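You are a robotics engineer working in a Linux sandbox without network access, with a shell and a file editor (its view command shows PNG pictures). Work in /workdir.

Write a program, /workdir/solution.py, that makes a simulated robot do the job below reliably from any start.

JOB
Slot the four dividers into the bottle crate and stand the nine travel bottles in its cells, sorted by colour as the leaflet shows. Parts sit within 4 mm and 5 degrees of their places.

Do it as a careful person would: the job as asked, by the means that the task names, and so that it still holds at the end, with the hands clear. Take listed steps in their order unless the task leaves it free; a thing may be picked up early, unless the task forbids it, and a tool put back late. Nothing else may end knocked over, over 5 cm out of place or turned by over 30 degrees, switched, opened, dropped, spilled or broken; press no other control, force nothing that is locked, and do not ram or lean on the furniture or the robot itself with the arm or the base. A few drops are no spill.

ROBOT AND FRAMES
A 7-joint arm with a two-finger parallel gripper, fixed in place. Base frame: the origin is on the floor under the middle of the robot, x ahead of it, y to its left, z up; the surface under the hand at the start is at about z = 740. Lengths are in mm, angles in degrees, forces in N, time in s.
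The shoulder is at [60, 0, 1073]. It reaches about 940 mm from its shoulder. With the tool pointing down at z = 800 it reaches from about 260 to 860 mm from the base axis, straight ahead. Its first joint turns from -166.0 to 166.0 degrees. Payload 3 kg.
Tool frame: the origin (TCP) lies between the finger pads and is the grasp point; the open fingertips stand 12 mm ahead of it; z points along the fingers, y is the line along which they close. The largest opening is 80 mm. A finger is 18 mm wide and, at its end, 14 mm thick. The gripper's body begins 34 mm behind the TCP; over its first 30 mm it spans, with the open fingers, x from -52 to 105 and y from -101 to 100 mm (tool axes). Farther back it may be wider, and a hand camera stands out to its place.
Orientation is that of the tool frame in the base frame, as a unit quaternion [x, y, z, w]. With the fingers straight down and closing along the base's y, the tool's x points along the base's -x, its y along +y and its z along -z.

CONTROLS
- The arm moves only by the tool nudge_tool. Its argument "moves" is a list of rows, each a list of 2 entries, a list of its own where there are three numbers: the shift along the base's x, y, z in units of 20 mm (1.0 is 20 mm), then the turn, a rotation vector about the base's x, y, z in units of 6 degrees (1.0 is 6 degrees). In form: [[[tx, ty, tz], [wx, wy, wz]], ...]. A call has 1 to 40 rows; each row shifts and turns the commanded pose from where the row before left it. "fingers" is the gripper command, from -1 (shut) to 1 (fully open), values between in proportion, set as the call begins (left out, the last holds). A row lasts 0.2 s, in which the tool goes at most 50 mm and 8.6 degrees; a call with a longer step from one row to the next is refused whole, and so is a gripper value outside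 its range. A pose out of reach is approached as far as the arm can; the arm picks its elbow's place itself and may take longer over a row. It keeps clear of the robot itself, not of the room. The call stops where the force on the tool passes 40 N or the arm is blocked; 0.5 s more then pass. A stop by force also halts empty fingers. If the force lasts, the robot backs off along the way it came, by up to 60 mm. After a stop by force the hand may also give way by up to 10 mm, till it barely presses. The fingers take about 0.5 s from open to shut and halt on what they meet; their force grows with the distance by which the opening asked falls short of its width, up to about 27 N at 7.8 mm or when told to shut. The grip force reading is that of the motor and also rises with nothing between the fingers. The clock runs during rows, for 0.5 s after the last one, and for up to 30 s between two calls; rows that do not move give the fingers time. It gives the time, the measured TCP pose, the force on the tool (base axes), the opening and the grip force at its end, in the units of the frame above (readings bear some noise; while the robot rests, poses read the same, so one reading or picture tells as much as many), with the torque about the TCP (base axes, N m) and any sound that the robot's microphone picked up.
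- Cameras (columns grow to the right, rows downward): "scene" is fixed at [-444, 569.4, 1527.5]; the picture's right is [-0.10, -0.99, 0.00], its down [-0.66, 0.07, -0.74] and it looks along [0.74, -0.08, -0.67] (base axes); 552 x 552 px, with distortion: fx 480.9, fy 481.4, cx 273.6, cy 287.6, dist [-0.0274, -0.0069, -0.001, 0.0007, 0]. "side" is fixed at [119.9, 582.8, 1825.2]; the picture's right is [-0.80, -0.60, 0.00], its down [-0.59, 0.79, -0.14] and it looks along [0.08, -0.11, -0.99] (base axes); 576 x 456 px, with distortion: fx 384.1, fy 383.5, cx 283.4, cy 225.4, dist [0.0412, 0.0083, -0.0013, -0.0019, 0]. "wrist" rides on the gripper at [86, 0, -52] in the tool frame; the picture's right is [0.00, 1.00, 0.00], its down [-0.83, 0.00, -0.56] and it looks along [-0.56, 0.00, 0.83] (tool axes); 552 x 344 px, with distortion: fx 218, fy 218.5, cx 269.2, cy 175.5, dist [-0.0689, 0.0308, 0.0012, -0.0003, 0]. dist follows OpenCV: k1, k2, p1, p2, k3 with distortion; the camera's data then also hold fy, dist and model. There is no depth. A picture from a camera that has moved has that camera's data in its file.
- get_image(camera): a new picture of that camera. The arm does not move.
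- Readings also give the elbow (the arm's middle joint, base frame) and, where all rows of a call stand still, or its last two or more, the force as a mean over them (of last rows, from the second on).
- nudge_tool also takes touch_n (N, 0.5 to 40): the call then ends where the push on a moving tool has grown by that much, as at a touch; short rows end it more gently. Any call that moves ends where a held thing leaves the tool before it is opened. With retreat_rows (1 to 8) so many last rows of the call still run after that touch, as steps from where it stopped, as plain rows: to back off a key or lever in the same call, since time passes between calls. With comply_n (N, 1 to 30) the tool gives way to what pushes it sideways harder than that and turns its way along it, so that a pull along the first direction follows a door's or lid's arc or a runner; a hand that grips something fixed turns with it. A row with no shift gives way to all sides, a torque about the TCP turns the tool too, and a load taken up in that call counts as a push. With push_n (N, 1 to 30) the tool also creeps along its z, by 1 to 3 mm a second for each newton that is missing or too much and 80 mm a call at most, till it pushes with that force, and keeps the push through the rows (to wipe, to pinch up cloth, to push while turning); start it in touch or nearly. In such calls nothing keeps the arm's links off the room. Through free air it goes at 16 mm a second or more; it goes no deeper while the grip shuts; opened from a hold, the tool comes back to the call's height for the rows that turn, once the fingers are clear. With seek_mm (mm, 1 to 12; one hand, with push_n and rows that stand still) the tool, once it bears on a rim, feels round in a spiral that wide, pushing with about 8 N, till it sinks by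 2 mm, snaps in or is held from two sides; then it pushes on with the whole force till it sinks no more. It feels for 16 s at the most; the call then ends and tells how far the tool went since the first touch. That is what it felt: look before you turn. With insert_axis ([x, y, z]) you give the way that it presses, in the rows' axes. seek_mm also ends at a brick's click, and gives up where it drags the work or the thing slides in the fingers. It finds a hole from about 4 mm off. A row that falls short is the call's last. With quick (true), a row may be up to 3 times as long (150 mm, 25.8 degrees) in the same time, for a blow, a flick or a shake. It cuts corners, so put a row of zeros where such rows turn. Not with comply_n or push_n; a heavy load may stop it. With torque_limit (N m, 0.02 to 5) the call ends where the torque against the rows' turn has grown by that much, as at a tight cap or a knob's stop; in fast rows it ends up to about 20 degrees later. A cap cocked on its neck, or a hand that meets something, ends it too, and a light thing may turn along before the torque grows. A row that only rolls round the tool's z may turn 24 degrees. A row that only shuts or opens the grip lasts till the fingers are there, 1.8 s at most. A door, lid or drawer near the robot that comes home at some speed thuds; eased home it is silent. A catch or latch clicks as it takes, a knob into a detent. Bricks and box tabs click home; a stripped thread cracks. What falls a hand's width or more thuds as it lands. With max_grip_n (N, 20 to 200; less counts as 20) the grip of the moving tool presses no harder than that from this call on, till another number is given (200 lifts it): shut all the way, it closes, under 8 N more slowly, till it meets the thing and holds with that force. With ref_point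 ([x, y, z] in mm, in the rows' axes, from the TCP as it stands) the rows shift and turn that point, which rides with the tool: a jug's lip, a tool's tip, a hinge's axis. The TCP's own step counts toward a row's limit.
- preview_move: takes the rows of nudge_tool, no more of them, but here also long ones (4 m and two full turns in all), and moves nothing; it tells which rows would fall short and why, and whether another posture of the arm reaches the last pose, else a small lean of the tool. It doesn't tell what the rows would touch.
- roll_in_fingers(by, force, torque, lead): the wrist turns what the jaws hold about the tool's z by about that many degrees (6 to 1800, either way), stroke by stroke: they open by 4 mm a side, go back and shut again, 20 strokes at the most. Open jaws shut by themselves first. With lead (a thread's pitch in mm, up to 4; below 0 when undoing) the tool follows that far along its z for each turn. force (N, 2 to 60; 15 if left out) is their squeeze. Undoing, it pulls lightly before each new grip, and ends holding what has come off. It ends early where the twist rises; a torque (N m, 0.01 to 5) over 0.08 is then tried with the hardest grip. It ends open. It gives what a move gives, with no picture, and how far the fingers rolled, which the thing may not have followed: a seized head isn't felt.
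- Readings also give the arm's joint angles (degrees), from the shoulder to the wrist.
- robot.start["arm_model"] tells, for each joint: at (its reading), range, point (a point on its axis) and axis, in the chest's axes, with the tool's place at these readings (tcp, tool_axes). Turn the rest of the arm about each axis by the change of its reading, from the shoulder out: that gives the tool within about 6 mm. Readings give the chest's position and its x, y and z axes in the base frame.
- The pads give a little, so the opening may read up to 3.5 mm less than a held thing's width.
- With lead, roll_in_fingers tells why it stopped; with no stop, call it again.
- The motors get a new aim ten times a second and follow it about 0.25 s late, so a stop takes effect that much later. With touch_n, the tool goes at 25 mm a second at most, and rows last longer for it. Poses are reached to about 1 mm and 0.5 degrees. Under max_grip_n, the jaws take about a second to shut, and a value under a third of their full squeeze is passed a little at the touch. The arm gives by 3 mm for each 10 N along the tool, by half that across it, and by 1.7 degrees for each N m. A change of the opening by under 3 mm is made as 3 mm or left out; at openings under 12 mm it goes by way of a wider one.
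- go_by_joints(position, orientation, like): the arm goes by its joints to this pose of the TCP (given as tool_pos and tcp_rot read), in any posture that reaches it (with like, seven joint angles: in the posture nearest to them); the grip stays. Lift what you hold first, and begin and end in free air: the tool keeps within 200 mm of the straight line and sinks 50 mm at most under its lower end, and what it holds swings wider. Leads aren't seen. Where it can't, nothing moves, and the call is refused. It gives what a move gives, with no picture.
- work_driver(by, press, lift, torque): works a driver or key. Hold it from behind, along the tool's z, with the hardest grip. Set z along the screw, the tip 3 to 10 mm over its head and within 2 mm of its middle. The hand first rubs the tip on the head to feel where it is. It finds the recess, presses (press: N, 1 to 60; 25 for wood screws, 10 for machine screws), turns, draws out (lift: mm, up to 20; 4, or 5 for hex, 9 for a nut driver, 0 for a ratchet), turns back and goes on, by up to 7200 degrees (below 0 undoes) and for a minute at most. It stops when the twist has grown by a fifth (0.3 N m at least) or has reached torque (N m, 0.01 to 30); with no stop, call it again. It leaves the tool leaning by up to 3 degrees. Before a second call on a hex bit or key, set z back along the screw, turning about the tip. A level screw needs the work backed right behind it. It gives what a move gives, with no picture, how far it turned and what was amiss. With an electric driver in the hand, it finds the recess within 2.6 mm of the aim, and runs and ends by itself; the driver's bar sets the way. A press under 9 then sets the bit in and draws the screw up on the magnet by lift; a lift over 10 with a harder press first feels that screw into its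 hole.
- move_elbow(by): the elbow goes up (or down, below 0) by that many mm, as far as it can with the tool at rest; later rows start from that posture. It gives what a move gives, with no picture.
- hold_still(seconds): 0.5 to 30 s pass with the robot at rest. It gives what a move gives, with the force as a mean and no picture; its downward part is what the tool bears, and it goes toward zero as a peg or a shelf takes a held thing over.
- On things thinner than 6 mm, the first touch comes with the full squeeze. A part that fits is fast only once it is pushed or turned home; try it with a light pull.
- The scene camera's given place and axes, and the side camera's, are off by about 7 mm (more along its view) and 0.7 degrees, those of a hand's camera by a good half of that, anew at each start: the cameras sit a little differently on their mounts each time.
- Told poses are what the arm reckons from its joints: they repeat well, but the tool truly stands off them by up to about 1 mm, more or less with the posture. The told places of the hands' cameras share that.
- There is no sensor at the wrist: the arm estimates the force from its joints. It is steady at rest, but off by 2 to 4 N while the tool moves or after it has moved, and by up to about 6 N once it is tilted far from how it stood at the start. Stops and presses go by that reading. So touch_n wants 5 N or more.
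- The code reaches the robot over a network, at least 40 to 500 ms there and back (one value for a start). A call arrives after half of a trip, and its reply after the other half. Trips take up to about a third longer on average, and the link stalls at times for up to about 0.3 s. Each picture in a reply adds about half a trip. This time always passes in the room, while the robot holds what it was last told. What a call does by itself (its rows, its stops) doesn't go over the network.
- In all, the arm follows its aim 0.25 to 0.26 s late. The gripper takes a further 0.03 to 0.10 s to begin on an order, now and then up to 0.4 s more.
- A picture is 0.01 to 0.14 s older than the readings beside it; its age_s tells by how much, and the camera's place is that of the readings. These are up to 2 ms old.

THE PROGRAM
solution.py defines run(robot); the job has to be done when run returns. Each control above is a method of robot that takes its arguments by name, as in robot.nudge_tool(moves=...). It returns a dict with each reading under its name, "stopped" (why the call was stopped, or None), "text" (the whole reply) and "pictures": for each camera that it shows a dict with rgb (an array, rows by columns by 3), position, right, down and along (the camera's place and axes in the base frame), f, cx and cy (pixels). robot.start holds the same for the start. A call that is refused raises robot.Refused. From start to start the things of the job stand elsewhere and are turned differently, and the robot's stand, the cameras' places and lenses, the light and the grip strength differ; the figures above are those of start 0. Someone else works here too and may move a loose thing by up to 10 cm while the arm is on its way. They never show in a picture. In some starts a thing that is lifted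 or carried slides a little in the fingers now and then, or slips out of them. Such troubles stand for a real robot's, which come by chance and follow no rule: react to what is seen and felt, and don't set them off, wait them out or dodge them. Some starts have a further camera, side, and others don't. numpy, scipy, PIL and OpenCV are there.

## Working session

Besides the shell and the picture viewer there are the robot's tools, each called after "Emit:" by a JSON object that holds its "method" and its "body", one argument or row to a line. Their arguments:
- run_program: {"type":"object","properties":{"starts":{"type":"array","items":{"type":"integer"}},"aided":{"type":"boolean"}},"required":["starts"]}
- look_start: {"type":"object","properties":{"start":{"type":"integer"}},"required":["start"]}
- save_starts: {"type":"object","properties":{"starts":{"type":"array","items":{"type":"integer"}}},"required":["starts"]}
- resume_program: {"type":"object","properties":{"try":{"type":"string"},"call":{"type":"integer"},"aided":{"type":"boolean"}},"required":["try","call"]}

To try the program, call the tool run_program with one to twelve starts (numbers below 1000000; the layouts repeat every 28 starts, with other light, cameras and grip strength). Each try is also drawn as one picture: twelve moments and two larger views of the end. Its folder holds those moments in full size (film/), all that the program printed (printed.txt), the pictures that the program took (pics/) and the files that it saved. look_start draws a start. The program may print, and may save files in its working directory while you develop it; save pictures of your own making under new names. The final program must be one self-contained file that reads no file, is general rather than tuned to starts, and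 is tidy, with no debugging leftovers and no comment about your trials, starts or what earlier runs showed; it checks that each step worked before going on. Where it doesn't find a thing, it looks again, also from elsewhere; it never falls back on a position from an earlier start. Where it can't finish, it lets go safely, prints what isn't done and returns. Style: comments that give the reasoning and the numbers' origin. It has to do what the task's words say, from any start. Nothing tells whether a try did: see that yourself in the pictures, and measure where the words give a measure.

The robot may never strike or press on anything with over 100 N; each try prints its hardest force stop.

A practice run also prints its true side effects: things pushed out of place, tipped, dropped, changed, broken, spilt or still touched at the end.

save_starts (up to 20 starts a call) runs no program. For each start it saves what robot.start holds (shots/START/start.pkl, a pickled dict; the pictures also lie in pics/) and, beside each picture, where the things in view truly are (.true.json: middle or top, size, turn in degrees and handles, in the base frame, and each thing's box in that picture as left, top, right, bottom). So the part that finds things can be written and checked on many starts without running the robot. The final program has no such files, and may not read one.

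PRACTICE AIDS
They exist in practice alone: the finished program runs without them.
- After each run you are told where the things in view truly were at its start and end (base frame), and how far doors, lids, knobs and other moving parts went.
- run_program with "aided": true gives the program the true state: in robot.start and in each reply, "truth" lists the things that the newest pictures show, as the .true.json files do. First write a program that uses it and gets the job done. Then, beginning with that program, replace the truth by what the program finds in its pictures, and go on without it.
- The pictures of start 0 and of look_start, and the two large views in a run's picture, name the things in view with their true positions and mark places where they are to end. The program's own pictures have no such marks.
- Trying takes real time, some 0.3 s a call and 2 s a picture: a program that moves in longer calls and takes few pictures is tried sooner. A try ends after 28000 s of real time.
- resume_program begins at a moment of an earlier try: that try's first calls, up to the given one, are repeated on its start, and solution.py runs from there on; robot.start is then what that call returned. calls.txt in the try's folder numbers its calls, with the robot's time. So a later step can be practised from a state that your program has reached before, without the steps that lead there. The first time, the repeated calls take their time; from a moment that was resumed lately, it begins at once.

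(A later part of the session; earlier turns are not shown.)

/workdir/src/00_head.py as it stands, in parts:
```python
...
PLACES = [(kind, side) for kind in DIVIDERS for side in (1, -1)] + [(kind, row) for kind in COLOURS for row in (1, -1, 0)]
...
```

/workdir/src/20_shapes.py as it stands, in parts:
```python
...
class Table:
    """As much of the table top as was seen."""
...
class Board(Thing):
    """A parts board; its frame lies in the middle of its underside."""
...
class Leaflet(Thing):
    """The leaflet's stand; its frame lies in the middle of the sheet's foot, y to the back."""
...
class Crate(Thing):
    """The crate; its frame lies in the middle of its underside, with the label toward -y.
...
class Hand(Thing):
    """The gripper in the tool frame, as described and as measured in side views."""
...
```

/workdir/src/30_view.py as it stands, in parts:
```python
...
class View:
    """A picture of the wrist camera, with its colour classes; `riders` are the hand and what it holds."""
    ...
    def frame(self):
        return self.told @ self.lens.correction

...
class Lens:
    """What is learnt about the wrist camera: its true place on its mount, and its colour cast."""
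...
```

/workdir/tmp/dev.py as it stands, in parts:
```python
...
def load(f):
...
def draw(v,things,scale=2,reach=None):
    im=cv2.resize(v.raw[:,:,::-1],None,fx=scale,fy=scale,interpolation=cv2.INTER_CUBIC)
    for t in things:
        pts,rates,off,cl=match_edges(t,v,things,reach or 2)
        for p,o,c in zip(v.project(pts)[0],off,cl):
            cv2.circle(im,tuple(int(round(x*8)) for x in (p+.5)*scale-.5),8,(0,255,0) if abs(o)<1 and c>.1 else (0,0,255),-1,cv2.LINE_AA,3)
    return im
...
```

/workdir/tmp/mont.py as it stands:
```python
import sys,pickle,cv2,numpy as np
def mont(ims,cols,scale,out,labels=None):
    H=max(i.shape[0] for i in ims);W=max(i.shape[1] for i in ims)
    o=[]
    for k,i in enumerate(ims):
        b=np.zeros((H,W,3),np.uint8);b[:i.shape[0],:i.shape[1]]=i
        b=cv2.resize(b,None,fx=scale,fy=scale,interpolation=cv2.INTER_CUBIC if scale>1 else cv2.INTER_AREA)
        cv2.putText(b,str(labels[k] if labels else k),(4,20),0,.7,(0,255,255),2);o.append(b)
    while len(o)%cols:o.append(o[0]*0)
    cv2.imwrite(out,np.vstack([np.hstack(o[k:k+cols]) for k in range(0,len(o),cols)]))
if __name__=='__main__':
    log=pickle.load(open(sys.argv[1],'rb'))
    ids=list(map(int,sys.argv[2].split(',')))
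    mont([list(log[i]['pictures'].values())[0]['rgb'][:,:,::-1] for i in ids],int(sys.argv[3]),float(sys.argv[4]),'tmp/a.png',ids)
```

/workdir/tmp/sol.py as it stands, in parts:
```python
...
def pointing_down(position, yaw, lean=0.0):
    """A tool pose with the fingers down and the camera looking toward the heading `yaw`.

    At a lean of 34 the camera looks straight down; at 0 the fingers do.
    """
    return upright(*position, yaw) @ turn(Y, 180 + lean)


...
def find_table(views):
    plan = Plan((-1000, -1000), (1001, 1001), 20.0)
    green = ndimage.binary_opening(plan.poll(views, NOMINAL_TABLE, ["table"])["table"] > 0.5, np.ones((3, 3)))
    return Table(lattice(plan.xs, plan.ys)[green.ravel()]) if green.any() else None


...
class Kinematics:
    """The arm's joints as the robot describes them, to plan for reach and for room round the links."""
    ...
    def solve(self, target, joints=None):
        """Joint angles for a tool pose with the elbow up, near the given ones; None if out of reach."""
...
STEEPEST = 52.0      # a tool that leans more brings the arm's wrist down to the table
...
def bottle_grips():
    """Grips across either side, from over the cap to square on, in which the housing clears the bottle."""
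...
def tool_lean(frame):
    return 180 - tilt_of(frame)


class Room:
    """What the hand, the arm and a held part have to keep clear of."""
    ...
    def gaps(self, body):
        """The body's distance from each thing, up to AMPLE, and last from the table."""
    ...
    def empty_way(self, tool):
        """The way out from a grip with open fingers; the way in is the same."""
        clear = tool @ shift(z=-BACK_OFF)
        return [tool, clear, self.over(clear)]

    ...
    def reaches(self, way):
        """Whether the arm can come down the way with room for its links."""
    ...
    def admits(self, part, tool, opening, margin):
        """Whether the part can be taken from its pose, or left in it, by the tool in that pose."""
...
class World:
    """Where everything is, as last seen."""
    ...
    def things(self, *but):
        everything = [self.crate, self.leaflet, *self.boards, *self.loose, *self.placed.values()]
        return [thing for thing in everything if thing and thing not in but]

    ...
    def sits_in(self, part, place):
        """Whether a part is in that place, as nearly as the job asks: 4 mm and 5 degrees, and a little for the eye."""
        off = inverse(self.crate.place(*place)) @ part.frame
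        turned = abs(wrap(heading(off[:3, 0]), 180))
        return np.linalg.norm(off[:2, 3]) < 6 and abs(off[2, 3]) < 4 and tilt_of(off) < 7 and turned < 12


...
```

```bash
cd /workdir && cat src/70_world.py src/80_job.py
```

```text
# ---------------------------------------------------------------------------- keeping track of things

class World:
    """Where everything is, as last seen."""

    def __init__(self):
        self.lens = Lens()
        self.table = self.crate = self.leaflet = None
        self.boards = []
        self.loose = []      # parts that are not in their places, but for the one in the hand
        self.placed = {}     # parts by their entries in PLACES
        self.held = None

    def things(self, *but):
        everything = [self.crate, self.leaflet, *self.boards, *self.loose, *self.placed.values()]
        return [thing for thing in everything if thing and thing not in but]

    def screens(self, *but):
        """The things that can hide others."""
        return [thing for thing in self.things(*but) if not isinstance(thing, Board)]

    def missing(self):
        """How many parts of each kind are not accounted for."""
        counts = Counter(kind for kind, _ in PLACES)
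        counts.subtract(part.kind for part in [*self.loose, *self.placed.values(), self.held] if part)
        return counts

    def put_crate(self, frame):
        """What is in the crate goes with it."""
        for part in self.placed.values():
            part.frame = frame @ inverse(self.crate.frame) @ part.frame
        self.crate.frame = frame

    def follow_crate(self, views, reaches=(8, 5, 3, 2, 2)):
        """Refit the crate; tells whether it is still about where it was."""
        crate = self.crate.at(self.crate.frame)
        screens = self.screens(self.crate) + [self.held] * bool(self.held and len(views) == 1)
        if fit(crate, views, screens, (10, 10, 0.01, 0.001, 0.001, 5), reaches) < 0.5:
            return False
        self.put_crate(crate.frame)
        return True

    def find_fixtures(self, views):
        """The table, the crate, the boards and the leaflet; tells whether the first two were found."""
        self.table = self.table or find_table(views)
        if not self.table:
            return False
        low, high, height = self.table.low - 40, self.table.high + 40, self.table.height
        if not (self.crate and self.follow_crate(views)):
            crate = find_crate(views, Plan(low, high, 4.0), height)
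            if not crate or fit(crate, views, (), SLIDING if self.crate else (30, 30, 5, 0.001, 0.001, 20)) < 0.25:
                return False
            if self.crate:
                facing = crate.frame[:3, 0] @ self.crate.frame[:3, 0] > 0
                self.put_crate(crate.frame @ turn(Z, 0 if facing else 180))
                self.follow_crate(views)
            else:
                self.crate = crate
        self.boards = find_boards(views, Plan(low, high, 6.0), height) or self.boards
        self.leaflet = find_leaflet(views, Plan(low, high, 6.0), height) or self.leaflet
        for thing in self.boards + [self.leaflet] * bool(self.leaflet):
            fit(thing, views, [self.crate], SLIDING)
        return True

    def freedom_of(self, part):
        """How a part's pose may differ from what was known of it, as it rests."""
        if isinstance(part, Divider):
            return IN_RACK if self.rests_low(part) else NEARBY
        return UPRIGHT if tilt_of(part.frame) < 3 else NEARBY

    def rests_low(self, divider):
        return abs(divider.position[2] - self.table.height - Board.HEIGHT - Divider.HEIGHT) < 3

    def confirm(self, part, views):
        """Refit a loose part in several views; tells whether it is there."""
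        screens = self.screens(part)
        share = fit(part, views, screens, self.freedom_of(part), (6, 4, 3, 2))
        if isinstance(part, Divider):
            return share * divider_quality(part, views, screens) > 0.12
        return bottle_quality(part, share, views, screens) > 0.35

    def find_parts(self, views):
        """Drop the loose parts that are no longer where they were, and search for all that are missing."""
        for view in views:
            view.set_apart(self.crate)
        self.loose = [part for part in self.loose if self.confirm(part, views)]
        if any(self.missing()[kind] for kind in COLOURS):
            self.loose += find_standing_bottles(views, self.table, self.missing(), self.screens())
        if any(self.missing()[kind] for kind in DIVIDERS):
            plan = Plan(self.table.low - 40, self.table.high + 40, 3.0)
            self.loose += find_dividers(views, plan, self.table.height, self.missing(), self.screens())
        for colour in COLOURS:
            if self.missing()[colour]:
                self.loose += find_fallen_bottles(views, self.table, colour, self.missing()[colour], self.screens())

    def watch(self, view):
        """Raise Trouble if the picture shows bare ground where a bottle or the crate should be."""
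        view.set_apart(self.crate)
        for bottle in self.loose:
            if isinstance(bottle, Bottle):
                seen = bottle_evidence(bottle, [view], self.screens())
                if seen["cap"] < -0.1 and seen[bottle.colour] < 0.05 or seen[bottle.colour] < -0.3:
                    raise Trouble(f"a {bottle.name} is no longer where it was")
        rim = along_line(lattice(both(Crate.HALF_X - 5), both(Crate.HALF_Y - 5), [Crate.HEIGHT])[[0, 1, 3, 2, 0]], 10)[0]
        shares = poll([view], apply(self.crate.frame, rim), ["table", "wood"], self.screens(self.crate))
        if shares["table"].sum() > max(4, 0.4 * shares["wood"].sum()):
            raise Trouble("the crate is no longer where it was")

    def sits_in(self, part, place):
        """Whether a part is in that place, as nearly as the job asks: 4 mm and 5 degrees, and a little for the eye."""
        off = inverse(self.crate.place(*place)) @ part.frame
        turned = abs(wrap(heading(off[:3, 0]), 180))
        return np.linalg.norm(off[:2, 3]) < 6 and abs(off[2, 3]) < 4 and tilt_of(off) < 7 and turned < 12


# ---------------------------------------------------------------------------- the job

class Job:
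    """Looks, plans one move, makes it and checks it, till all places are filled."""

    RINGS = ((350, 15), (520, 22), (680, 15))    # for a survey: the TCP's distance from the shoulder, and its lean
    SWEEP, WIDEST = 22.0, 100.0                  # degrees between its pictures, and from straight ahead at most

    def __init__(self, robot):
        self.robot, self.arm, self.world = robot, Arm(robot), World()
        self.grip = None            # on the held part, with `held` as last seen
        self.way_out = []           # poses through which the hand gets back to carrying height
        self.failures = Counter()   # by part and grip, so that another grip is tried next
        self.azimuths = None
        self.calibrated = self.oriented = False

    # ------------------------------------------------------------------------ looking

    def look(self, masked=True):
        """A picture; unless `masked`, the held part is not hidden from the fits."""
        picture = self.robot.get_image(camera="wrist")["pictures"]["wrist"]
        riders = [Hand(self.arm.tool, self.arm.opening, whole=False)]
        if self.world.held:
            self.world.held.frame = self.arm.tool @ inverse(self.grip.held)
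            riders += [self.world.held.at(self.world.held.frame)] * masked
        return View(picture, self.world.lens, riders)

    def room(self, *but):
        return Room(self.arm.model, self.world.table, self.world.things(*but))

    def free_radius(self):
        """How far out the hand can swing round. Only the leaflet is high enough to be in a held part's way."""
        if not (self.world.held and self.world.leaflet):
            return FAR
        skin = self.world.leaflet.skin
        high = skin[skin[:, 2] > self.world.table.height + CARRY - 2 * Bottle.HALF - 30]
        return np.clip(np.linalg.norm(high[:, :2] - self.arm.model.shoulder[:2], axis=1).min() - 110, 350, FAR)

    def rise(self):
        """Get back to carrying height the way the hand came."""
        way, self.way_out = self.way_out, []
        height = (self.world.table.height if self.world.table else NOMINAL_TABLE) + CARRY
        last = way[-1] if way else self.arm.aim
        way.append(self.arm.model.drawn_in(last, max(height, last[2, 3]), self.free_radius()))
        if max(gap_between(self.arm.aim, way[-1])) > 2:
            self.arm.move(*way)

    def go_over(self, frame):
        """Go to a pose at carrying height."""
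        self.rise()
        gate = self.arm.model.drawn_in(frame, frame[2, 3], self.free_radius())
        self.arm.travel(gate)
        if gap_between(gate, frame)[0] > 1:
            self.arm.move(frame)

    def ring_point(self, azimuth, radius, height):
        out = radius * np.array([np.cos(np.radians(azimuth)), np.sin(np.radians(azimuth))])
        return np.r_[self.arm.model.shoulder[:2] + out, height]

    def look_from(self, azimuth, radius, lean):
        self.go_over(pointing_down(self.ring_point(azimuth, radius, NOMINAL_TABLE + CARRY + 10), azimuth, lean))
        return self.look()

    def sweep(self):
        """Pictures along the first ring, to either side for as long as the table goes on."""
        start = heading(self.arm.tool[:3, 3] - self.arm.model.shoulder)
        views = {start: self.look_from(start, *self.RINGS[0])}
        for step in (-self.SWEEP, self.SWEEP):
            azimuth = start
            while abs(azimuth + step) < self.WIDEST:
                beyond = np.array([self.ring_point(azimuth + 1.2 * step, r, NOMINAL_TABLE) for r in range(300, 900, 20)])
                if poll([views[azimuth]], beyond, ["table"])["table"].sum() < 2:
                    break
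                azimuth += step
                views[azimuth] = self.look_from(azimuth, *self.RINGS[0])
        self.azimuths = sorted(views)
        return list(views.values())

    def look_round(self, offset):
        """Pictures of the whole table from rings round the robot, turned by an offset."""
        views = [] if self.azimuths else self.sweep()
        for radius, lean in self.RINGS[bool(views):]:
            radius = min(radius, self.free_radius()) + offset
            here = heading(self.arm.tool[:3, 3] - self.arm.model.shoulder)
            backward = abs(self.azimuths[0] - here) > abs(self.azimuths[-1] - here)
            for azimuth in self.azimuths[::-1 if backward else 1]:
                views.append(self.look_from(azimuth + offset / 4, radius, lean))
        return views

    def look_at(self, point, yaw, lean, height):
        """A picture with the point a little above its middle, clear of the fingers; None if the hand cannot get there."""
        frame = pointing_down((0, 0, height), yaw, lean)
        eye, ray = apply(frame, (86, 0, -52)), frame[:3, :3] @ (-0.42, 0, 0.91)
        frame = shift(*(point - eye - ray * (point[2] - eye[2]) / ray[2])) @ frame
        room = self.room()
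        way = [frame, room.over(frame)]
        if not (room.reaches(way) and room.clears(Hand(frame, 80), way, 15)):
            return None
        self.go_over(way[-1])
        self.way_out = way[1:]
        self.arm.move(frame)
        return self.look()

    def look_at_crate(self, angles, height):
        """Pictures of the crate, for pairs of the tool's yaw from the crate's side and its lean."""
        crate = self.world.crate
        outward = heading(crate.position - self.arm.model.shoulder)
        front = outward + wrap(heading(crate.frame[:3, 1]) - outward, 180)
        top = apply(crate.frame, (0, 0, Crate.HEIGHT))
        views = [self.look_at(top, front + yaw, lean, crate.position[2] + height) for yaw, lean in angles]
        return [view for view in views if view]

    def survey(self):
        """Find everything anew; what is not found is looked for from other places as well."""
        world, views = self.world, []
        if not world.held:
            self.rise()
            self.arm.set_fingers(80)
        for offset in (0, -45, 40):
            views += self.look_round(offset)
            if not world.find_fixtures(views):
                continue
            if not self.calibrated:
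                close = self.look_at_crate(((-60, 0), (0, 25), (90, 0), (90, 25), (0, 0)), 210)
                self.calibrated = len(close) > 2 and calibrate(world.lens, world.crate, close, ()) > 0.6
                world.table.height = world.crate.position[2]
                views += close
                world.find_fixtures(views)
            world.find_parts(views)
            self.oriented = self.oriented or face_label(world.crate, views, world.screens(world.crate))
            if self.calibrated and self.oriented and not +world.missing():
                return
        if not (world.crate and self.calibrated and self.oriented):
            raise Trouble("the crate or its label was not found")

    def look_at_held(self):
        """Measure how the part lies in the fingers. The pads fix it sideways; along them it can slide and turn."""
        view, part = self.look(masked=False), self.world.held
        before = part.frame
        if isinstance(part, Divider):
            freedom = (4, 0.8, 3, 0.1, 2, 0.3)
        else:
            freedom = (6, 1, 10, 0.5, 8, 3) if self.grip.width == Bottle.THICKNESS else (1, 6, 10, 8, 0.5, 6)
        fit(part, [view], (), freedom, (24, 14, 8, 5, 3, 3))
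        self.grip = self.grip._replace(held=inverse(part.frame) @ self.arm.tool)
        view.riders.append(part.at(part.frame))
        return view

    # ------------------------------------------------------------------------ choosing

    def place_goals(self, place):
        """A part may go in either way round. Where fingers have no room beside a bottle, it is let go a little higher."""
        drops = (0.5,) if place[0] in DIVIDERS else (1.5, 7, 11, 15, 19, 23, 28)
        frame = self.world.crate.place(*place)
        return [Goal(drop / 3, shift(z=drop) @ frame @ turn(Z, yaw), place) for drop in drops for yaw in (0, 180)]

    def grips_on(self, part):
        grips = divider_grips(part.kind) if isinstance(part, Divider) else bottle_grips()
        return [grip._replace(cost=grip.cost + 4 * self.failures[part, grip.frame.tobytes()]) for grip in grips]

    def plan_aside(self, bottle, room):
        """Stand a bottle on a free spot or, if the tool cannot lean that far for it, lay it down better."""
        standing = room.standing_goals()
        found = room.plan(bottle, self.grips_on(bottle), standing)
        return found or room.plan(bottle, self.grips_on(bottle), room.lying_goals(),
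                                  then=lambda goal: room.plan(bottle.at(goal.frame), bottle_grips(), standing))

    def plan_toward(self, part, place, room):
        """The best move that takes the part to its place or is a step on the way there."""
        found = None
        if place and (isinstance(part, Divider) or part.stands):
            found = room.plan(part, self.grips_on(part), self.place_goals(place))
        if not found and isinstance(part, Bottle):
            found = self.plan_aside(part, room)
            found = found and (found[0] + 100, found[1])
        return found

    def choose(self, place):
        """The next move toward filling the place. Bottles that touch the crate or are in the way go first."""
        world = self.world
        bottles = [part for part in world.loose if isinstance(part, Bottle)]
        for bottle in bottles:
            if Crate.OUTSIDE.distance(apply(inverse(world.crate.frame), bottle.skin) * [1, 1, 0]).clip(0).mean() < 25 \
                    or world.crate.distance(bottle.skin).min() < 3 and not bottle.stands:
                found = self.plan_toward(bottle, place if bottle.kind == place[0] else None, self.room(bottle))
                if found:
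                    return found[1]
        parts = [part for part in world.loose if part.kind == place[0]]
        for group in ([part for part in parts if tilt_of(part.frame) < 8], [part for part in parts if tilt_of(part.frame) >= 8]):
            plans = [found for found in (self.plan_toward(part, place, self.room(part)) for part in group) if found]
            if plans:
                return min(plans, key=lambda found: found[0])[1]
        for part in parts:
            for bottle in sorted(bottles, key=lambda bottle: np.linalg.norm(bottle.position - part.position)):
                found = bottle is not part and self.plan_aside(bottle, self.room(bottle))
                if found:
                    return found[1]
        raise Trouble(f"no way was found to fetch a part for the {place[0]} place")

    # ------------------------------------------------------------------------ handling

    def refit(self, part, views):
        share = fit(part, views, self.world.screens(part), self.world.freedom_of(part), (12, 8, 5, 3, 2))
        if share < 0.3:
            raise Trouble(f"the {part.name} is no longer where it was")

    def pick(self, move):
        world, arm, part, grip = self.world, self.arm, move.part, move.grip
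        room, views = self.room(part), []
        self.failures[part, grip.frame.tobytes()] += 1
        self.go_over(room.empty_way(part.frame @ grip.frame)[-1])
        arm.set_fingers(move.opening)
        for stage in (1, 0):
            views.append(self.look())
            world.watch(views[-1])
            self.refit(part, views)
            way = room.empty_way(part.frame @ grip.frame)
            if not room.admits(part, way[0], move.opening, 0.5):
                raise Trouble(f"the {part.name} lies otherwise than it seemed")
            self.way_out = way[stage + 1:]
            if not arm.feel(way[stage + 1], way[stage]):
                raise Trouble(f"the hand met something on its way to the {part.name}")
        arm.grip()
        if not grip.width - 7 < arm.opening < grip.width + 4 or not arm.holding:
            arm.set_fingers(move.opening)
            raise Trouble(f"the fingers missed the {part.name}")
        world.loose.remove(part)
        world.held, self.grip = part, grip
        self.way_out = room.laden_way(arm.aim)[1:]
        arm.move(shift(z=25) @ arm.aim, pace=0.1)
        self.failures[part, grip.frame.tobytes()] -= 1

    def aim_held(self, frame):
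        """The pose to command so that the held part comes to a frame, allowing for the arm's present error."""
        return frame @ self.grip.held @ inverse(self.arm.tool) @ self.arm.aim

    def look_before_placing(self, goal):
        """Measure the held part and the crate in one picture, so that the camera's errors cancel."""
        view = self.look_at_held()
        self.world.watch(view)
        if goal.place and not self.world.follow_crate([view]):
            raise Trouble("the crate is no longer where it was")

    def slot_in(self, goal):
        """Lower the held divider into its grooves, which leave it 0.7 mm to either side."""
        arm, divider = self.arm, self.world.held
        # A long divider first meets the crate's rim, a short one the long ones' upper edges.
        entry = Crate.HEIGHT - Crate.FLOOR if divider.kind == "long" else Divider.HEIGHT
        in_crate = inverse(self.world.crate.frame) @ goal.frame

        def lifted(height):
            return shift(z=height) @ self.world.crate.frame @ in_crate

        if not arm.feel(lifted(entry + 25) @ self.grip.held):
            raise Trouble("the divider met something over the crate")
        for search in SEARCH:
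            for _ in range(4):
                arm.settle(self.aim_held(lifted(entry + 5) @ step_pose(np.array(search))))
                self.look_before_placing(goal)
                off = inverse(lifted(entry + 5) @ step_pose(np.array(search))) @ divider.frame
                if abs(off[0, 3]) < 0.5 and abs(off[1, 3]) + divider.half * abs(off[1, 0]) < 0.4:
                    break
            if arm.feel(self.aim_held(lifted(0.5) @ step_pose(np.array(search)))):
                return
            arm.move(shift(z=entry + 10 - (arm.tool @ inverse(self.grip.held))[2, 3] + lifted(0)[2, 3]) @ arm.aim, pace=0.3)
            self.look_before_placing(goal)
        raise Trouble("the divider did not go into its grooves")

    def put(self, goal):
        """Take the held part to the goal, let it go and see that it is there."""
        world, arm, part = self.world, self.arm, self.world.held
        self.go_over(self.room().over(goal.frame @ self.grip.held))
        self.look_before_placing(goal)
        room = self.room()
        goals = self.place_goals(goal.place) if goal.place else [goal]
        goals = [goal for goal in goals if gap_between(goal.frame, part.frame)[1] < 60]
        goal = next((goal for goal in goals if room.can_leave(part, self.grip.held, self.grip.width, goal)), None)
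        if not goal:
            raise Trouble(f"the {part.name} has shifted in the fingers")
        way = room.laden_way(goal.frame @ self.grip.held)
        arm.move(way[-1])
        self.way_out = way[1:]
        if isinstance(part, Divider):
            self.slot_in(goal)
        elif not arm.feel(*way[1::-1]) and arm.tool[2, 3] > way[0][2, 3] + 4:
            raise Trouble(f"the {part.name} met something on its way down")
        part.frame = arm.tool @ inverse(self.grip.held)
        arm.set_fingers(self.grip.width + RELEASE)
        world.held = None
        world.loose.append(part)
        self.way_out = room.empty_way(arm.aim)[1:]
        arm.move(self.way_out.pop(0), pace=0.3)
        self.check(part, goal)

    def check(self, part, goal):
        """See that a part has stayed where it was let go."""
        world = self.world
        part.frame = goal.frame
        if goal.place:
            part.frame = shift(z=world.crate.place(*goal.place)[2, 3] - part.position[2]) @ part.frame
        self.arm.set_fingers(60)
        views = [self.look()]
        self.rise()
        views.append(self.look())
        share = fit(part, views, world.screens(part), (5, 5, 5, 2, 2, 5), (10, 6, 4, 3, 2))
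        if share < 0.3:
            raise Trouble(f"the {part.name} has not stayed where it was put")
        if goal.place:
            if not world.sits_in(part, goal.place):
                raise Trouble(f"the {part.name} does not sit in its place")
            world.loose.remove(part)
            world.placed[goal.place] = part

    def goal_for_held(self, place):
        """Where the held part can go, as it now lies in the fingers: its place, or else a free spot."""
        part, room = self.world.held, self.room()
        goals = self.place_goals(place) if place and place[0] == part.kind else []
        if isinstance(part, Bottle):
            goals += sorted(room.standing_goals(), key=lambda goal: goal.cost)
            goals += sorted(room.lying_goals(), key=lambda goal: goal.cost)
        for goal in goals:
            if room.can_leave(part, self.grip.held, self.grip.width, goal):
                return goal
        raise Trouble(f"there is nowhere to put the {part.name}")

    def undone(self):
        return [place for place in PLACES if place not in self.world.placed]

    def work(self):
        troubles, sure = 0, False
        while self.undone() and troubles < 12:
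            try:
                if not sure:
                    self.survey()
                    sure = True
                place = self.undone()[0]
                if self.world.held:
                    self.put(self.goal_for_held(place))
                else:
                    move = self.choose(place)
                    self.pick(move)
                    self.put(move.goal)
            except (Trouble, self.robot.Refused) as trouble:
                print(f"Looking again: {trouble}.")
                troubles, sure = troubles + 1, False
                if not self.arm.holding:
                    self.world.held = None


SEARCH = [(0, 0, 0, 0, 0, 0), (0, 0.8, 0, 0, 0, 0), (0, -0.8, 0, 0, 0, 0), (1.2, 0, 0, 0, 0, 0), (-1.2, 0, 0, 0, 0, 0)]


def run(robot):
    job = Job(robot)
    job.work()
    job.rise()
    if job.undone():
        print("Not done:", ", ".join(kind for kind, _ in job.undone()))
```

```bash
cd /workdir && cat tmp/harness.py tmp/devtail.py tmp/dev.py && ls runs runs/009_start12 | head -60 && grep -v "  fit" runs/009_start12/trace.txt | cut -c1-220 | tail -120
```

```text
"""dev instrumentation: logs to trace.txt, saves views"""
import time,pickle,traceback,numpy as np,cv2,os
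np.set_printoptions(precision=2,suppress=True,linewidth=200)
def install(G):
    Job,Arm,World=G['Job'],G['Arm'],G['World']; S=dict(t0=time.time(),truth=[],n=0,t=0,job=None,views=[],call=0)
    out=open('trace.txt','w')
    def log(*a): print('%4d %4d c%d'%(time.time()-S['t0'],S['t'],S['call']),*a,file=out,flush=True)
    G['log']=log
    def err(th):
        D=isinstance(th,G['Divider']); name='crate' if isinstance(th,G['Crate']) else getattr(th,'kind',None)
        c=G['apply'](th.frame,(0,0,-35 if D else 27 if name=='crate' else 0))
        T=[t for t in S['truth'] if name and name in t['name']]
        s='%s@%s tilt%.1f'%(name,c.round(1),G['tilt_of'](th.frame))
        if T:
            t=min(T,key=lambda t:np.linalg.norm(c-t['centre']))
            s+=' err%s yaw%.1f ttilt%s'%(((c-t['centre'])@th.frame[:3,:3]).round(1),G['wrap'](G['heading'](th.frame[:3,0])-t['yaw'],180),t['tilt'])
        return s
    class R:
        def __init__(s,r): s.r=r; s.start=r.start; s.Refused=r.Refused
        def __getattr__(s,k):
            f=getattr(s.r,k)
            def g(**kw):
                S['call']+=1; x=f(**kw); S['t']=x.get('t',S['t'])
                if k=='get_image': S['truth']=x.get('truth',[]); S['pic']=x['pictures']['wrist']
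                elif x.get('stopped') or any('reach' in kk or 'sound' in kk for kk in x): log('   !',k,x.get('stopped'),[ (kk,x[kk]) for kk in x if 'reach' in kk or 'sound' in kk],x['tool_pos'],x['wrist_force'],x['ft_torque'],x['finger_gap'])
                return x
            return g
    def wrapm(cls,name,before=None,after=None):
        f=getattr(cls,name)
        def g(self,*a,**k):
            if before: before(self,*a,**k)
            r=f(self,*a,**k)
            if after: after(self,r,*a,**k)
            return r
        setattr(cls,name,g)
    def after_look(j,v,*a,**k):
        v.raw=S['pic']['rgb']; v.n=S['n']; S['n']+=1; S['last']=v
        pickle.dump(dict(pic=S['pic'],tool=j.arm.tool,opening=j.arm.opening,truth=S['truth'],lens=j.world.lens.__dict__,
             things=[(type(t).__name__,getattr(t,'kind',None),t.frame) for t in j.world.things()],
             held=j.world.held and (type(j.world.held).__name__,j.world.held.kind,j.world.held.frame)),open('v%03d.pkl'%v.n,'wb'))
    wrapm(Job,'look',after=after_look)
    wrapm(Job,'survey',lambda j:log('survey from v%d'%S['n']),lambda j,r:log('surveyed to v%d'%S['n'],dict(+j.world.missing()),np.round(j.azimuths),'table %.1f'%j.world.table.height,'boards',len(j.world.boards),bool(j.world.leaflet),[(p.kind,round(G['tilt_of'](p.frame))) for p in j.world.loose if G['tilt_of'](p.frame)>5]))
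    def pm(j,m,place):
        t=m.part.frame@m.grip.frame; u=m.goal.frame@m.grip.held
        log('MOVE',place,m.part.kind,m.part.position.round(),'tilt %d'%G['tilt_of'](m.part.frame),'grip',m.grip.frame[:3,3].round(),'w',m.grip.width,'open',m.opening,'lean %d/%d'%(G['tool_lean'](t),G['tool_lean'](u)),'->',m.goal.place,m.goal.frame[:3,3].round(),'tilt %d'%G['tilt_of'](m.goal.frame))
    wrapm(Job,'choose',after=pm)
    f0=G['fit']
    def fit(th,views,*a,**k):
        b=th.frame; r=f0(th,views,*a,**k)
        if len(views)<=3 and hasattr(views[-1],'n'):
            d=G['inverse'](b)@th.frame
            log('   fit v%d'%views[-1].n,'%.2f'%r,'d',np.r_[d[:3,3],G['rotation_vector'](d)].round(1),err(th))
        return r
    G['fit']=fit
    wrapm(Arm,'grip',after=lambda a,r:log('   grip',a.opening,a.force))
    wrapm(Arm,'set_fingers',after=lambda a,r,o:None)
    run0=G['run']; pr=print
    def myprint(*a): log('PRINT',*a); pr(*a)
    G['print']=myprint
    def run(robot):
        try: run0(R(robot))
        except BaseException: log(traceback.format_exc()); raise
        log('END')
    G['run']=run


import sys; sys.path.insert(0,'/workdir/tmp')
import harness; harness.install(globals())
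import sys,pickle,glob,time,json
sys.path.insert(0,'/workdir/tmp')
from sol import *
np.set_printoptions(precision=2,suppress=True,linewidth=170)
from mont import mont
def load(f):
    log=pickle.load(open(f,'rb')); lens=Lens(); views=[]; T={}
    for r in log:
        if 'wrist' not in r['pictures']: continue
        q=r['reading']; tool=pose(q['tool_pos'],Rotation.from_quat(q['tcp_rot']).as_matrix())
        h=Hand(tool,q['finger_gap'],False)
        v=View(r['pictures']['wrist'],lens,[h]); v.raw=r['pictures']['wrist']['rgb']; views.append(v)
        for t in r.get('truth',[]): T[(t['name'],tuple(t['centre']))]=t
    return lens,views,list(T.values())
def draw(v,things,scale=2,reach=None):
    im=cv2.resize(v.raw[:,:,::-1],None,fx=scale,fy=scale,interpolation=cv2.INTER_CUBIC)
    for t in things:
        pts,rates,off,cl=match_edges(t,v,things,reach or 2)
        for p,o,c in zip(v.project(pts)[0],off,cl):
            cv2.circle(im,tuple(int(round(x*8)) for x in (p+.5)*scale-.5),8,(0,255,0) if abs(o)<1 and c>.1 else (0,0,255),-1,cv2.LINE_AA,3)
    return im
PAL={'table':(0,120,0),'teal':(255,255,0),'pink':(255,0,255),'orange':(0,140,255),'wood':(0,40,100),'board':(100,160,160),'neutral':(255,255,255)}
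def classim(v):
    return np.clip(sum(v.classes[k][...,None]*np.array(c) for k,c in PAL.items()),0,255).astype(np.uint8)
runs:
002_start1
004_start12
005_start12
006_start0
007_start1
007_start11
007_start15
007_start16
007_start19
007_start2
007_start25
007_start3
007_start6
007_start7
007_start8
007_start9
008_start12
009_start12

runs/009_start12:
calls.txt
film
film.png
pics
printed.txt
solution.py
trace.txt
v000.pkl
v001.pkl
v002.pkl
v003.pkl
v004.pkl
v005.pkl
v006.pkl
v007.pkl
v008.pkl
v009.pkl
v010.pkl
v011.pkl
v012.pkl
v013.pkl
v014.pkl
v015.pkl
v016.pkl
v017.pkl
v018.pkl
v019.pkl
v020.pkl
v021.pkl
v022.pkl
v023.pkl
v024.pkl
v025.pkl
v026.pkl
v027.pkl
v028.pkl
v029.pkl
v030.pkl
v031.pkl
   0    0 c0 survey from v0
  28   44 c38 surveyed to v14 {} [17. 39. 61.] table 739.8 boards 2 True []
  28   44 c38 MOVE ('long', 1) long [449. 479. 818.] tilt 0 grip [-15.   0.  -8.] w 3.0 open 21.0 lean 0/0 -> ('long', 1) [445. 218. 819.] tilt 0
  35   74 c46    grip 2.4 [-0.2 -0.9  2.5]
  51  102 c67 MOVE ('long', -1) long [504. 524. 817.] tilt 2 grip [-15.   0.  -8.] w 3.0 open 21.0 lean 2/0 -> ('long', -1) [405. 218. 819.] tilt 0
  55  119 c74    grip 2.4 [-2.2 -0.8  1.7]
  71  146 c93 MOVE ('short', 1) short [322. 465. 818.] tilt 2 grip [ 0.  0. -8.] w 3.0 open 21.0 lean 2/0 -> ('short', 1) [424. 188. 819.] tilt 0
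  76  163 c100    grip 2.4 [0.6 0.6 2.4]
  90  185 c115    ! nudge_tool stopped in row 2: the force on the tool changed by as much as was asked; the commanded pose now lies on the row's line, as far along as the tool got [] [423.8, 189.5, 812.1] [0.4, -1.2, 1.7
  98  194 c126    ! nudge_tool stopped in row 1: the force on the tool changed by as much as was asked; the commanded pose now lies on the row's line, as far along as the tool got [] [423.2, 190.3, 856.9] [-1.1, 0.3, 0.3
 111  211 c143 MOVE ('short', -1) short [379. 512. 818.] tilt 2 grip [ 0.  0. -8.] w 3.0 open 21.0 lean 2/0 -> ('short', -1) [424. 249. 819.] tilt 0
 116  228 c150    grip 2.4 [-0.1  0.2  1.3]
 130  250 c165    ! nudge_tool stopped in row 2: the force on the tool changed by as much as was asked; the commanded pose now lies on the row's line, as far along as the tool got [] [424.1, 249.8, 811.5] [-0.1, -1.7, 2.
 143  267 c182 MOVE ('pink', 1) pink [ 582. -149.  805.] tilt 0 grip [ 0.  0. 54.] w 30.0 open 48.0 lean 0/0 -> ('pink', 1) [464. 280. 817.] tilt 0
 148  287 c190    grip 27.9 [-1.1  1.6  1. ]
 159  309 c203 MOVE ('pink', -1) pink [362. -86. 813.] tilt 0 grip [ 0.  0. 54.] w 52.0 open 70.0 lean 14/14 -> ('pink', -1) [385. 279. 817.] tilt 0
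 164  327 c210    grip 47.9 [-1.5 -0.4  0.2]
 176  352 c223 MOVE ('pink', 0) pink [296.  40. 814.] tilt 0 grip [ 0.  0. 54.] w 52.0 open 70.0 lean 29/29 -> ('pink', 0) [425. 280. 817.] tilt 0
 181  369 c230    grip 48.3 [-1.1  2.1  0.3]
 192  390 c242 MOVE ('teal', 1) teal [ 454. -138.  814.] tilt 0 grip [ 0.  0. 54.] w 30.0 open 48.0 lean 0/0 -> ('teal', 1) [464. 218. 817.] tilt 0
 197  409 c250    grip 27.9 [-0.6  0.9  2.8]
 209  429 c262 MOVE ('teal', -1) teal [522.  45. 814.] tilt 0 grip [ 0.  0. 54.] w 30.0 open 48.0 lean 0/0 -> ('teal', -1) [384. 218. 817.] tilt 0
 213  447 c269    grip 28.2 [-0.7  0.2  3.6]
 226  469 c281 MOVE ('teal', 0) teal [309. -79. 814.] tilt 0 grip [-0. -2. 64.] w 52.0 open 70.0 lean 29/29 -> ('teal', 0) [424. 218. 838.] tilt 0
 231  488 c288    grip 47.6 [-0.8  1.   2. ]
 241  512 c300 MOVE ('orange', 1) orange [389.  38. 814.] tilt 0 grip [ 0.  0. 54.] w 30.0 open 48.0 lean 0/0 -> ('orange', 1) [464. 158. 817.] tilt 0
 246  529 c307    grip 27.9 [-0.3  0.8  2.7]
 256  549 c319 MOVE ('orange', -1) orange [515. -36. 813.] tilt 0 grip [ 0.  0. 54.] w 30.0 open 48.0 lean 0/0 -> ('orange', -1) [384. 157. 817.] tilt 0
 260  564 c326    grip 27.9 [-0.3  0.6  2.7]
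 274  584 c338 MOVE ('orange', 0) orange [ 309. -170.  809.] tilt 0 grip [ 0.  0. 44.] w 30.0 open 48.0 lean 15/15 -> None [640. -40. 808.] tilt 0
 279  605 c346    grip 28.2 [ 0.3 -0.2  3.1]
 293  628 c358 MOVE ('orange', 0) orange [646. -41. 803.] tilt 2 grip [ 0.  0. 54.] w 30.0 open 48.0 lean 2/0 -> None [640. -40. 808.] tilt 0
 299  646 c365    grip 27.9 [-0.8  1.4  2.9]
 315  666 c377 MOVE ('orange', 0) orange [639. -39. 804.] tilt 1 grip [ 0.  0. 54.] w 30.0 open 48.0 lean 1/0 -> None [640. -40. 808.] tilt 0
 319  685 c384    grip 27.9 [-1.2  0.8  1.8]
 326  698 c390    ! nudge_tool stopped in row 6: the force on the tool changed by as much as was asked; the commanded pose now lies on the row's line, as far along as the tool got [] [641.6, -39.1, 873.4] [-1.1, 1.0, 2.0
 326  698 c390 PRINT Looking again: the orange bottle met something on its way down.
 326  698 c390 survey from v117
 342  724 c414 surveyed to v126 {} [17. 39. 61.] table 739.8 boards 2 True []
 344  728 c416    ! go_by_joints the held thing left the tool; the commanded pose is now the measured one [] [406.9, 492.6, 1070.7] [6.7, -4.2, 2.2] [0.31, 0.53, -0.23] 0.0
 344  728 c416 PRINT Looking again: the part slipped out of the fingers.
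 344  728 c416 survey from v126
 360  747 c435 surveyed to v135 {} [17. 39. 61.] table 739.8 boards 2 True [('orange', 90)]
 361  747 c435 MOVE ('orange', 0) orange [397. 500. 776.] tilt 90 grip [0. 0. 0.] w 52.0 open 70.0 lean 1/0 -> None [640. -40. 756.] tilt 89
 368  776 c442    grip 49.6 [-0.9  0.6  2.4]
 369  779 c444    ! nudge_tool stopped in row 5: the held thing left the tool; the commanded pose is now the measured one [] [398.3, 501.2, 957.2] [-1.1, -0.7, 2.2] [0.03, -0.22, -0.06] 0.0
 369  779 c444 PRINT Looking again: the part slipped out of the fingers.
 369  779 c444 survey from v137
 382  800 c464 surveyed to v146 {} [17. 39. 61.] table 739.8 boards 2 True [('orange', 91)]
 382  800 c464 PRINT Looking again: no way was found to fetch a part for the orange place.
 382  800 c464 survey from v146
 393  824 c483 surveyed to v155 {} [17. 39. 61.] table 739.8 boards 2 True [('orange', 91)]
 393  824 c483 PRINT Looking again: no way was found to fetch a part for the orange place.
 393  824 c483 survey from v155
 403  844 c502 surveyed to v164 {} [17. 39. 61.] table 739.8 boards 2 True [('orange', 91)]
 404  844 c502 PRINT Looking again: no way was found to fetch a part for the orange place.
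 404  844 c502 survey from v164
 414  865 c521 surveyed to v173 {} [17. 39. 61.] table 739.8 boards 2 True [('orange', 91)]
 414  865 c521 PRINT Looking again: no way was found to fetch a part for the orange place.
 414  865 c521 survey from v173
 424  886 c540 surveyed to v182 {} [17. 39. 61.] table 739.8 boards 2 True [('orange', 91)]
 424  886 c540 PRINT Looking again: no way was found to fetch a part for the orange place.
 424  886 c540 survey from v182
 436  907 c559 surveyed to v191 {} [17. 39. 61.] table 739.8 boards 2 True [('orange', 91)]
 436  907 c559 PRINT Looking again: no way was found to fetch a part for the orange place.
 436  907 c559 survey from v191
 445  927 c578 surveyed to v200 {} [17. 39. 61.] table 739.8 boards 2 True [('orange', 91)]
 446  927 c578 PRINT Looking again: no way was found to fetch a part for the orange place.
 446  927 c578 survey from v200
 455  948 c597 surveyed to v209 {} [17. 39. 61.] table 739.8 boards 2 True [('orange', 91)]
 456  948 c597 PRINT Looking again: no way was found to fetch a part for the orange place.
 456  948 c597 survey from v209
 465  970 c616 surveyed to v218 {} [17. 39. 61.] table 739.8 boards 2 True [('orange', 91)]
 465  970 c616 PRINT Looking again: no way was found to fetch a part for the orange place.
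 465  970 c616 PRINT Not done: orange
 465  970 c616 END
```

```bash
cd /workdir && cat runs/009_start12/calls.txt | sed -n '180,203p;376,392p;413,417p;440,445p' | cut -c1-170; cat > tmp/rw.py <<'EOF'
"""rebuild a world from a saved view"""
from dev import *
START=pickle.load(open('/workdir/shots/12/start.pkl','rb')) if glob.glob('/workdir/shots/12/start.pkl') else None
def world_of(f,start=None):
    d=pickle.load(open(f,'rb')); w=World(); w.lens.__dict__.update(d['lens'])
    for c,k,fr in d['things']:
        if c=='Crate': w.crate=Crate(fr)
        elif c=='Leaflet': w.leaflet=Leaflet(fr)
        elif c=='Board': w.boards.append(Board(fr))
        else: w.loose.append((Bottle if c=='Bottle' else Divider)(fr,k))
    for p in list(w.loose):
        for pl in PLACES:
            if pl[0]==p.kind and w.crate and w.sits_in(p,pl): w.loose.remove(p); w.placed[pl]=p; break
    w.table=d.get('table') and Table(d['table'][0])
    if w.table: w.table.height=d['table'][1]
    return w,d
def view_of(f,lens=None):
    d=pickle.load(open(f,'rb'))
    if lens is None: lens=Lens(); lens.__dict__.update(d['lens'])
    v=View(d['pic'],lens,[Hand(d['tool'],d['opening'],False)]); v.raw=d['pic']['rgb']; v.d=d
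    return v
EOF
ls shots | head -40; cd tmp; python3 - <<'EOF'
from rw import *
st=pickle.load(open('/workdir/shots/12/start.pkl','rb'))
K=Kinematics(st); print(K.low,K.high,K.shoulder)
for z in (800,870,930,1000,1060):
    rs=[r for r in range(150,900,10) if K.solve(pointing_down((K.shoulder[0]+r,0,z),0)) is not None]
    print(z,min(rs),max(rs), K.solve(pointing_down((K.shoulder[0]+min(rs),0,z),0)))
EOF
```

```text
180 266.1 s get_image
181 267.9 s nudge_tool
182 268.0 s get_image
183 272.5 s go_by_joints
184 275.1 s go_by_joints
185 276.3 s nudge_tool
186 276.4 s get_image
187 282.9 s nudge_tool
188 283.0 s get_image
189 286.3 s nudge_tool
190 287.7 s nudge_tool
191 289.4 s nudge_tool
192 291.2 s nudge_tool
193 292.8 s go_by_joints
194 294.6 s go_by_joints
195 294.6 s get_image
196 295.6 s nudge_tool
197 303.7 s nudge_tool
198 305.1 s nudge_tool
199 306.6 s nudge_tool
200 308.0 s nudge_tool
201 308.1 s get_image
202 309.5 s nudge_tool
203 309.6 s get_image
376 666.3 s nudge_tool
377 666.4 s get_image
378 672.4 s go_by_joints
379 673.8 s nudge_tool
380 673.9 s get_image
381 680.4 s nudge_tool
382 680.5 s get_image
383 683.8 s nudge_tool
384 685.2 s nudge_tool
385 686.9 s nudge_tool
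386 688.7 s nudge_tool
387 689.5 s go_by_joints
388 689.6 s get_image
389 690.5 s nudge_tool
390 698.9 s nudge_tool
391 700.6 s nudge_tool
392 702.3 s go_by_joints
413 724.0 s nudge_tool
414 724.1 s get_image
415 727.0 s nudge_tool
416 728.1 s go_by_joints
417 729.6 s nudge_tool
440 771.8 s get_image
441 775.1 s nudge_tool
442 776.5 s nudge_tool
443 778.3 s nudge_tool
444 779.7 s nudge_tool
445 780.9 s nudge_tool
0
1
10
11
12
13
14
15
16
17
18
19
2
20
21
22
23
24
25
26
27
3
4
5
6
7
8
9
[-154.  -89. -154.   38. -154.  -23. -199.] [154.  89. 154. 169. 154. 169. 109.] [  60.     -0.08 1072.9 ]
800 320 800 [  0.     5.05  -0.01 168.98   0.     5.95   0.  ]
870 330 800 [ -0.   -11.66  -0.01 168.84  -0.01  22.81   0.01]
930 330 800 [ -0.   -24.22  -0.01 167.39  -0.01  36.8    0.01]
1000 290 790 [ -0.   -44.19  -0.01 168.76  -0.02  55.42   0.02]
1060 240 770 [  0.   -61.91  -0.01 168.05  -0.02  73.84   0.02]
```

```bash
cd /workdir/tmp && python3 - <<'EOF'
from rw import *
st=pickle.load(open('/workdir/shots/12/start.pkl','rb')); K=Kinematics(st)
w,d=world_of('/workdir/runs/009_start12/v146.pkl')
vs=[view_of('/workdir/runs/009_start12/v%03d.pkl'%i,w.lens) for i in range(0,9)]
w.table=find_table(vs); w.table.height=739.8
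b=w.loose[0]; print(b.frame, w.table.low,w.table.high)
room=Room(K,w.table,w.things(b))
t=time.time()
for g in bottle_grips():
    tool=b.frame@g.frame
    if tool_lean(tool)<STEEPEST:
        h=Hand(tool,g.width+9); 
        print(g.frame[:3,3].round(),g.width,round(tool_lean(tool)),round(g.cost,1),room.gaps(h).min().round(1),room.reaches(room.empty_way(tool)),room.admits(b,tool,g.width+9,2.5))
print(room.gaps(b).round(1))
im=[draw(view_of('/workdir/runs/009_start12/v%03d.pkl'%i,w.lens),[b],2) for i in (136,141,142,145)]
cv2.imwrite('a.png',np.vstack([np.hstack(im[:2]),np.hstack(im[2:])]))
EOF
```

```text
[[ -0.93  -0.35  -0.13 413.37]
 [ -0.12  -0.03   0.99 523.66]
 [ -0.35   0.94  -0.01 765.14]
 [  0.     0.     0.     1.  ]] [ 260. -400.] [940. 820.]
[ 0.  0. 60.] 52.0 49 2.1 -26.3 False False
[ 0.  4. 63.] 52.0 49 2.6 -23.0 False False
[ 0.  0. 54.] 52.0 49 1.0 -26.2 False False
[ 0.  4. 58.] 52.0 49 1.5 -22.9 False False
[ 0.  0. 44.] 52.0 49 0.9 -26.1 False False
[ 0.  4. 48.] 52.0 49 1.4 -22.8 False False
[ 0.  0. 60.] 52.0 37 2.3 -5.2 False False
[ 0.  4. 62.] 52.0 37 2.8 -4.0 False False
[ 0.  0. 54.] 52.0 37 1.2 -5.1 False False
[ 0.  4. 57.] 52.0 37 1.7 -4.0 False False
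[ 0.  0. 44.] 52.0 37 1.0 -4.9 False False
[ 0.  4. 47.] 52.0 37 1.5 -4.0 False False
[ 0.  0. 22.] 52.0 37 0.6 -4.6 True False
[ 0.  4. 24.] 52.0 37 1.1 -4.0 True False
[0. 0. 0.] 52.0 37 0.3 -4.3 True False
[0. 4. 3.] 52.0 37 0.8 -3.9 True False
[ 0.  0. 60.] 52.0 26 2.4 -4.3 True False
[ 0.  5. 61.] 52.0 26 2.9 -4.0 True False
[ 0.  0. 54.] 52.0 26 1.3 -4.2 True False
[ 0.  5. 56.] 52.0 26 1.8 -4.0 True False
[ 0.  0. 44.] 52.0 26 1.1 -4.1 True False
[ 0.  5. 46.] 52.0 26 1.6 -3.9 True False
[ 0.  0. 22.] 52.0 26 0.7 -3.8 True False
[ 0.  5. 23.] 52.0 26 1.2 -4.0 True False
[0. 0. 0.] 52.0 26 0.3 -4.0 True False
[0. 5. 2.] 52.0 26 0.8 -3.9 True False
[ 0.  0. 60.] 52.0 21 2.4 -3.8 False False
[ 0.  5. 60.] 52.0 21 2.9 -4.0 False False
[ 0.  0. 54.] 52.0 21 1.3 -3.8 False False
[ 0.  5. 54.] 52.0 21 1.8 -4.0 False False
[ 0.  0. 44.] 52.0 21 1.1 -3.9 False False
[ 0.  5. 44.] 52.0 21 1.6 -4.0 False False
[ 0.  0. 22.] 52.0 21 0.7 -3.9 False False
[ 0.  5. 22.] 52.0 21 1.2 -3.7 False False
[0. 0. 0.] 52.0 21 0.3 -3.9 False False
[0. 5. 1.] 52.0 21 0.8 -4.0 False False
[ 0.  0. 60.] 52.0 28 2.4 -4.6 False False
[ 0.  5. 58.] 52.0 28 2.9 -4.0 False False
[ 0.  0. 54.] 52.0 28 1.3 -4.5 False False
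[ 0.  5. 53.] 52.0 28 1.8 -4.0 False False
[ 0.  0. 44.] 52.0 28 1.1 -4.4 False False
[ 0.  5. 43.] 52.0 28 1.6 -4.0 False False
[ 0.  0. 22.] 52.0 28 0.7 -4.0 False False
[ 0.  5. 20.] 52.0 28 1.2 -4.0 False False
[0. 0. 0.] 52.0 28 0.3 -3.9 False False
[ 0.  5. -1.] 52.0 28 0.8 -3.9 False False
[ 0.  0. 60.] 52.0 49 2.1 -5.1 False False
[ 0.  4. 63.] 52.0 49 2.6 -4.0 False False
[ 0.  0. 54.] 52.0 49 1.0 -5.0 False False
[ 0.  4. 58.] 52.0 49 1.5 -4.0 False False
[ 0.  0. 44.] 52.0 49 0.9 -4.9 False False
[ 0.  4. 48.] 52.0 49 1.4 -4.0 False False
[ 0.  0. 60.] 52.0 37 2.3 -5.2 True False
[ 0.  4. 62.] 52.0 37 2.8 -4.0 True False
[ 0.  0. 54.] 52.0 37 1.2 -5.1 True False
[ 0.  4. 57.] 52.0 37 1.7 -4.0 True False
[ 0.  0. 44.] 52.0 37 1.0 -4.9 True False
[ 0.  4. 47.] 52.0 37 1.5 -4.0 True False
[ 0.  0. 22.] 52.0 37 0.6 -4.6 True False
[ 0.  4. 24.] 52.0 37 1.1 -4.0 True False
[0. 4. 3.] 52.0 37 0.8 -3.9 True False
[ 0.  0. 60.] 52.0 26 2.4 -4.3 True False
[ 0.  5. 61.] 52.0 26 2.9 -4.0 True False
[ 0.  0. 54.] 52.0 26 1.3 -4.2 True False
[ 0.  5. 56.] 52.0 26 1.8 -4.0 True False
[ 0.  0. 44.] 52.0 26 1.1 -4.1 True False
[ 0.  5. 46.] 52.0 26 1.6 -3.9 True False
[ 0.  0. 22.] 52.0 26 0.7 -3.9 True False
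[ 0.  5. 23.] 52.0 26 1.2 -4.0 True False
[0. 0. 0.] 52.0 26 0.3 -4.0 True False
[0. 5. 2.] 52.0 26 0.8 -3.9 True False
[ 0.  0. 60.] 52.0 21 2.4 -4.0 True False
[ 0.  5. 60.] 52.0 21 2.9 -4.0 True False
[ 0.  0. 54.] 52.0 21 1.3 -4.0 True False
[ 0.  5. 54.] 52.0 21 1.8 -4.0 True False
[ 0.  0. 44.] 52.0 21 1.1 -3.8 True False
[ 0.  5. 44.] 52.0 21 1.6 -4.0 True False
[ 0.  0. 22.] 52.0 21 0.7 -3.9 True False
[ 0.  5. 22.] 52.0 21 1.2 -3.7 True False
[0. 0. 0.] 52.0 21 0.3 -3.8 True False
[0. 5. 0.] 52.0 21 0.8 -4.0 True False
[0. 0. 0.] 52.0 28 0.3 -3.9 False False
[ 0.  5. -1.] 52.0 28 0.8 -4.0 False False
[25.  25.  25.  -1.4 25.  25.  25.  25.  25.  25.  25.  25.  25.  25.  25.  25.   6.6]
```

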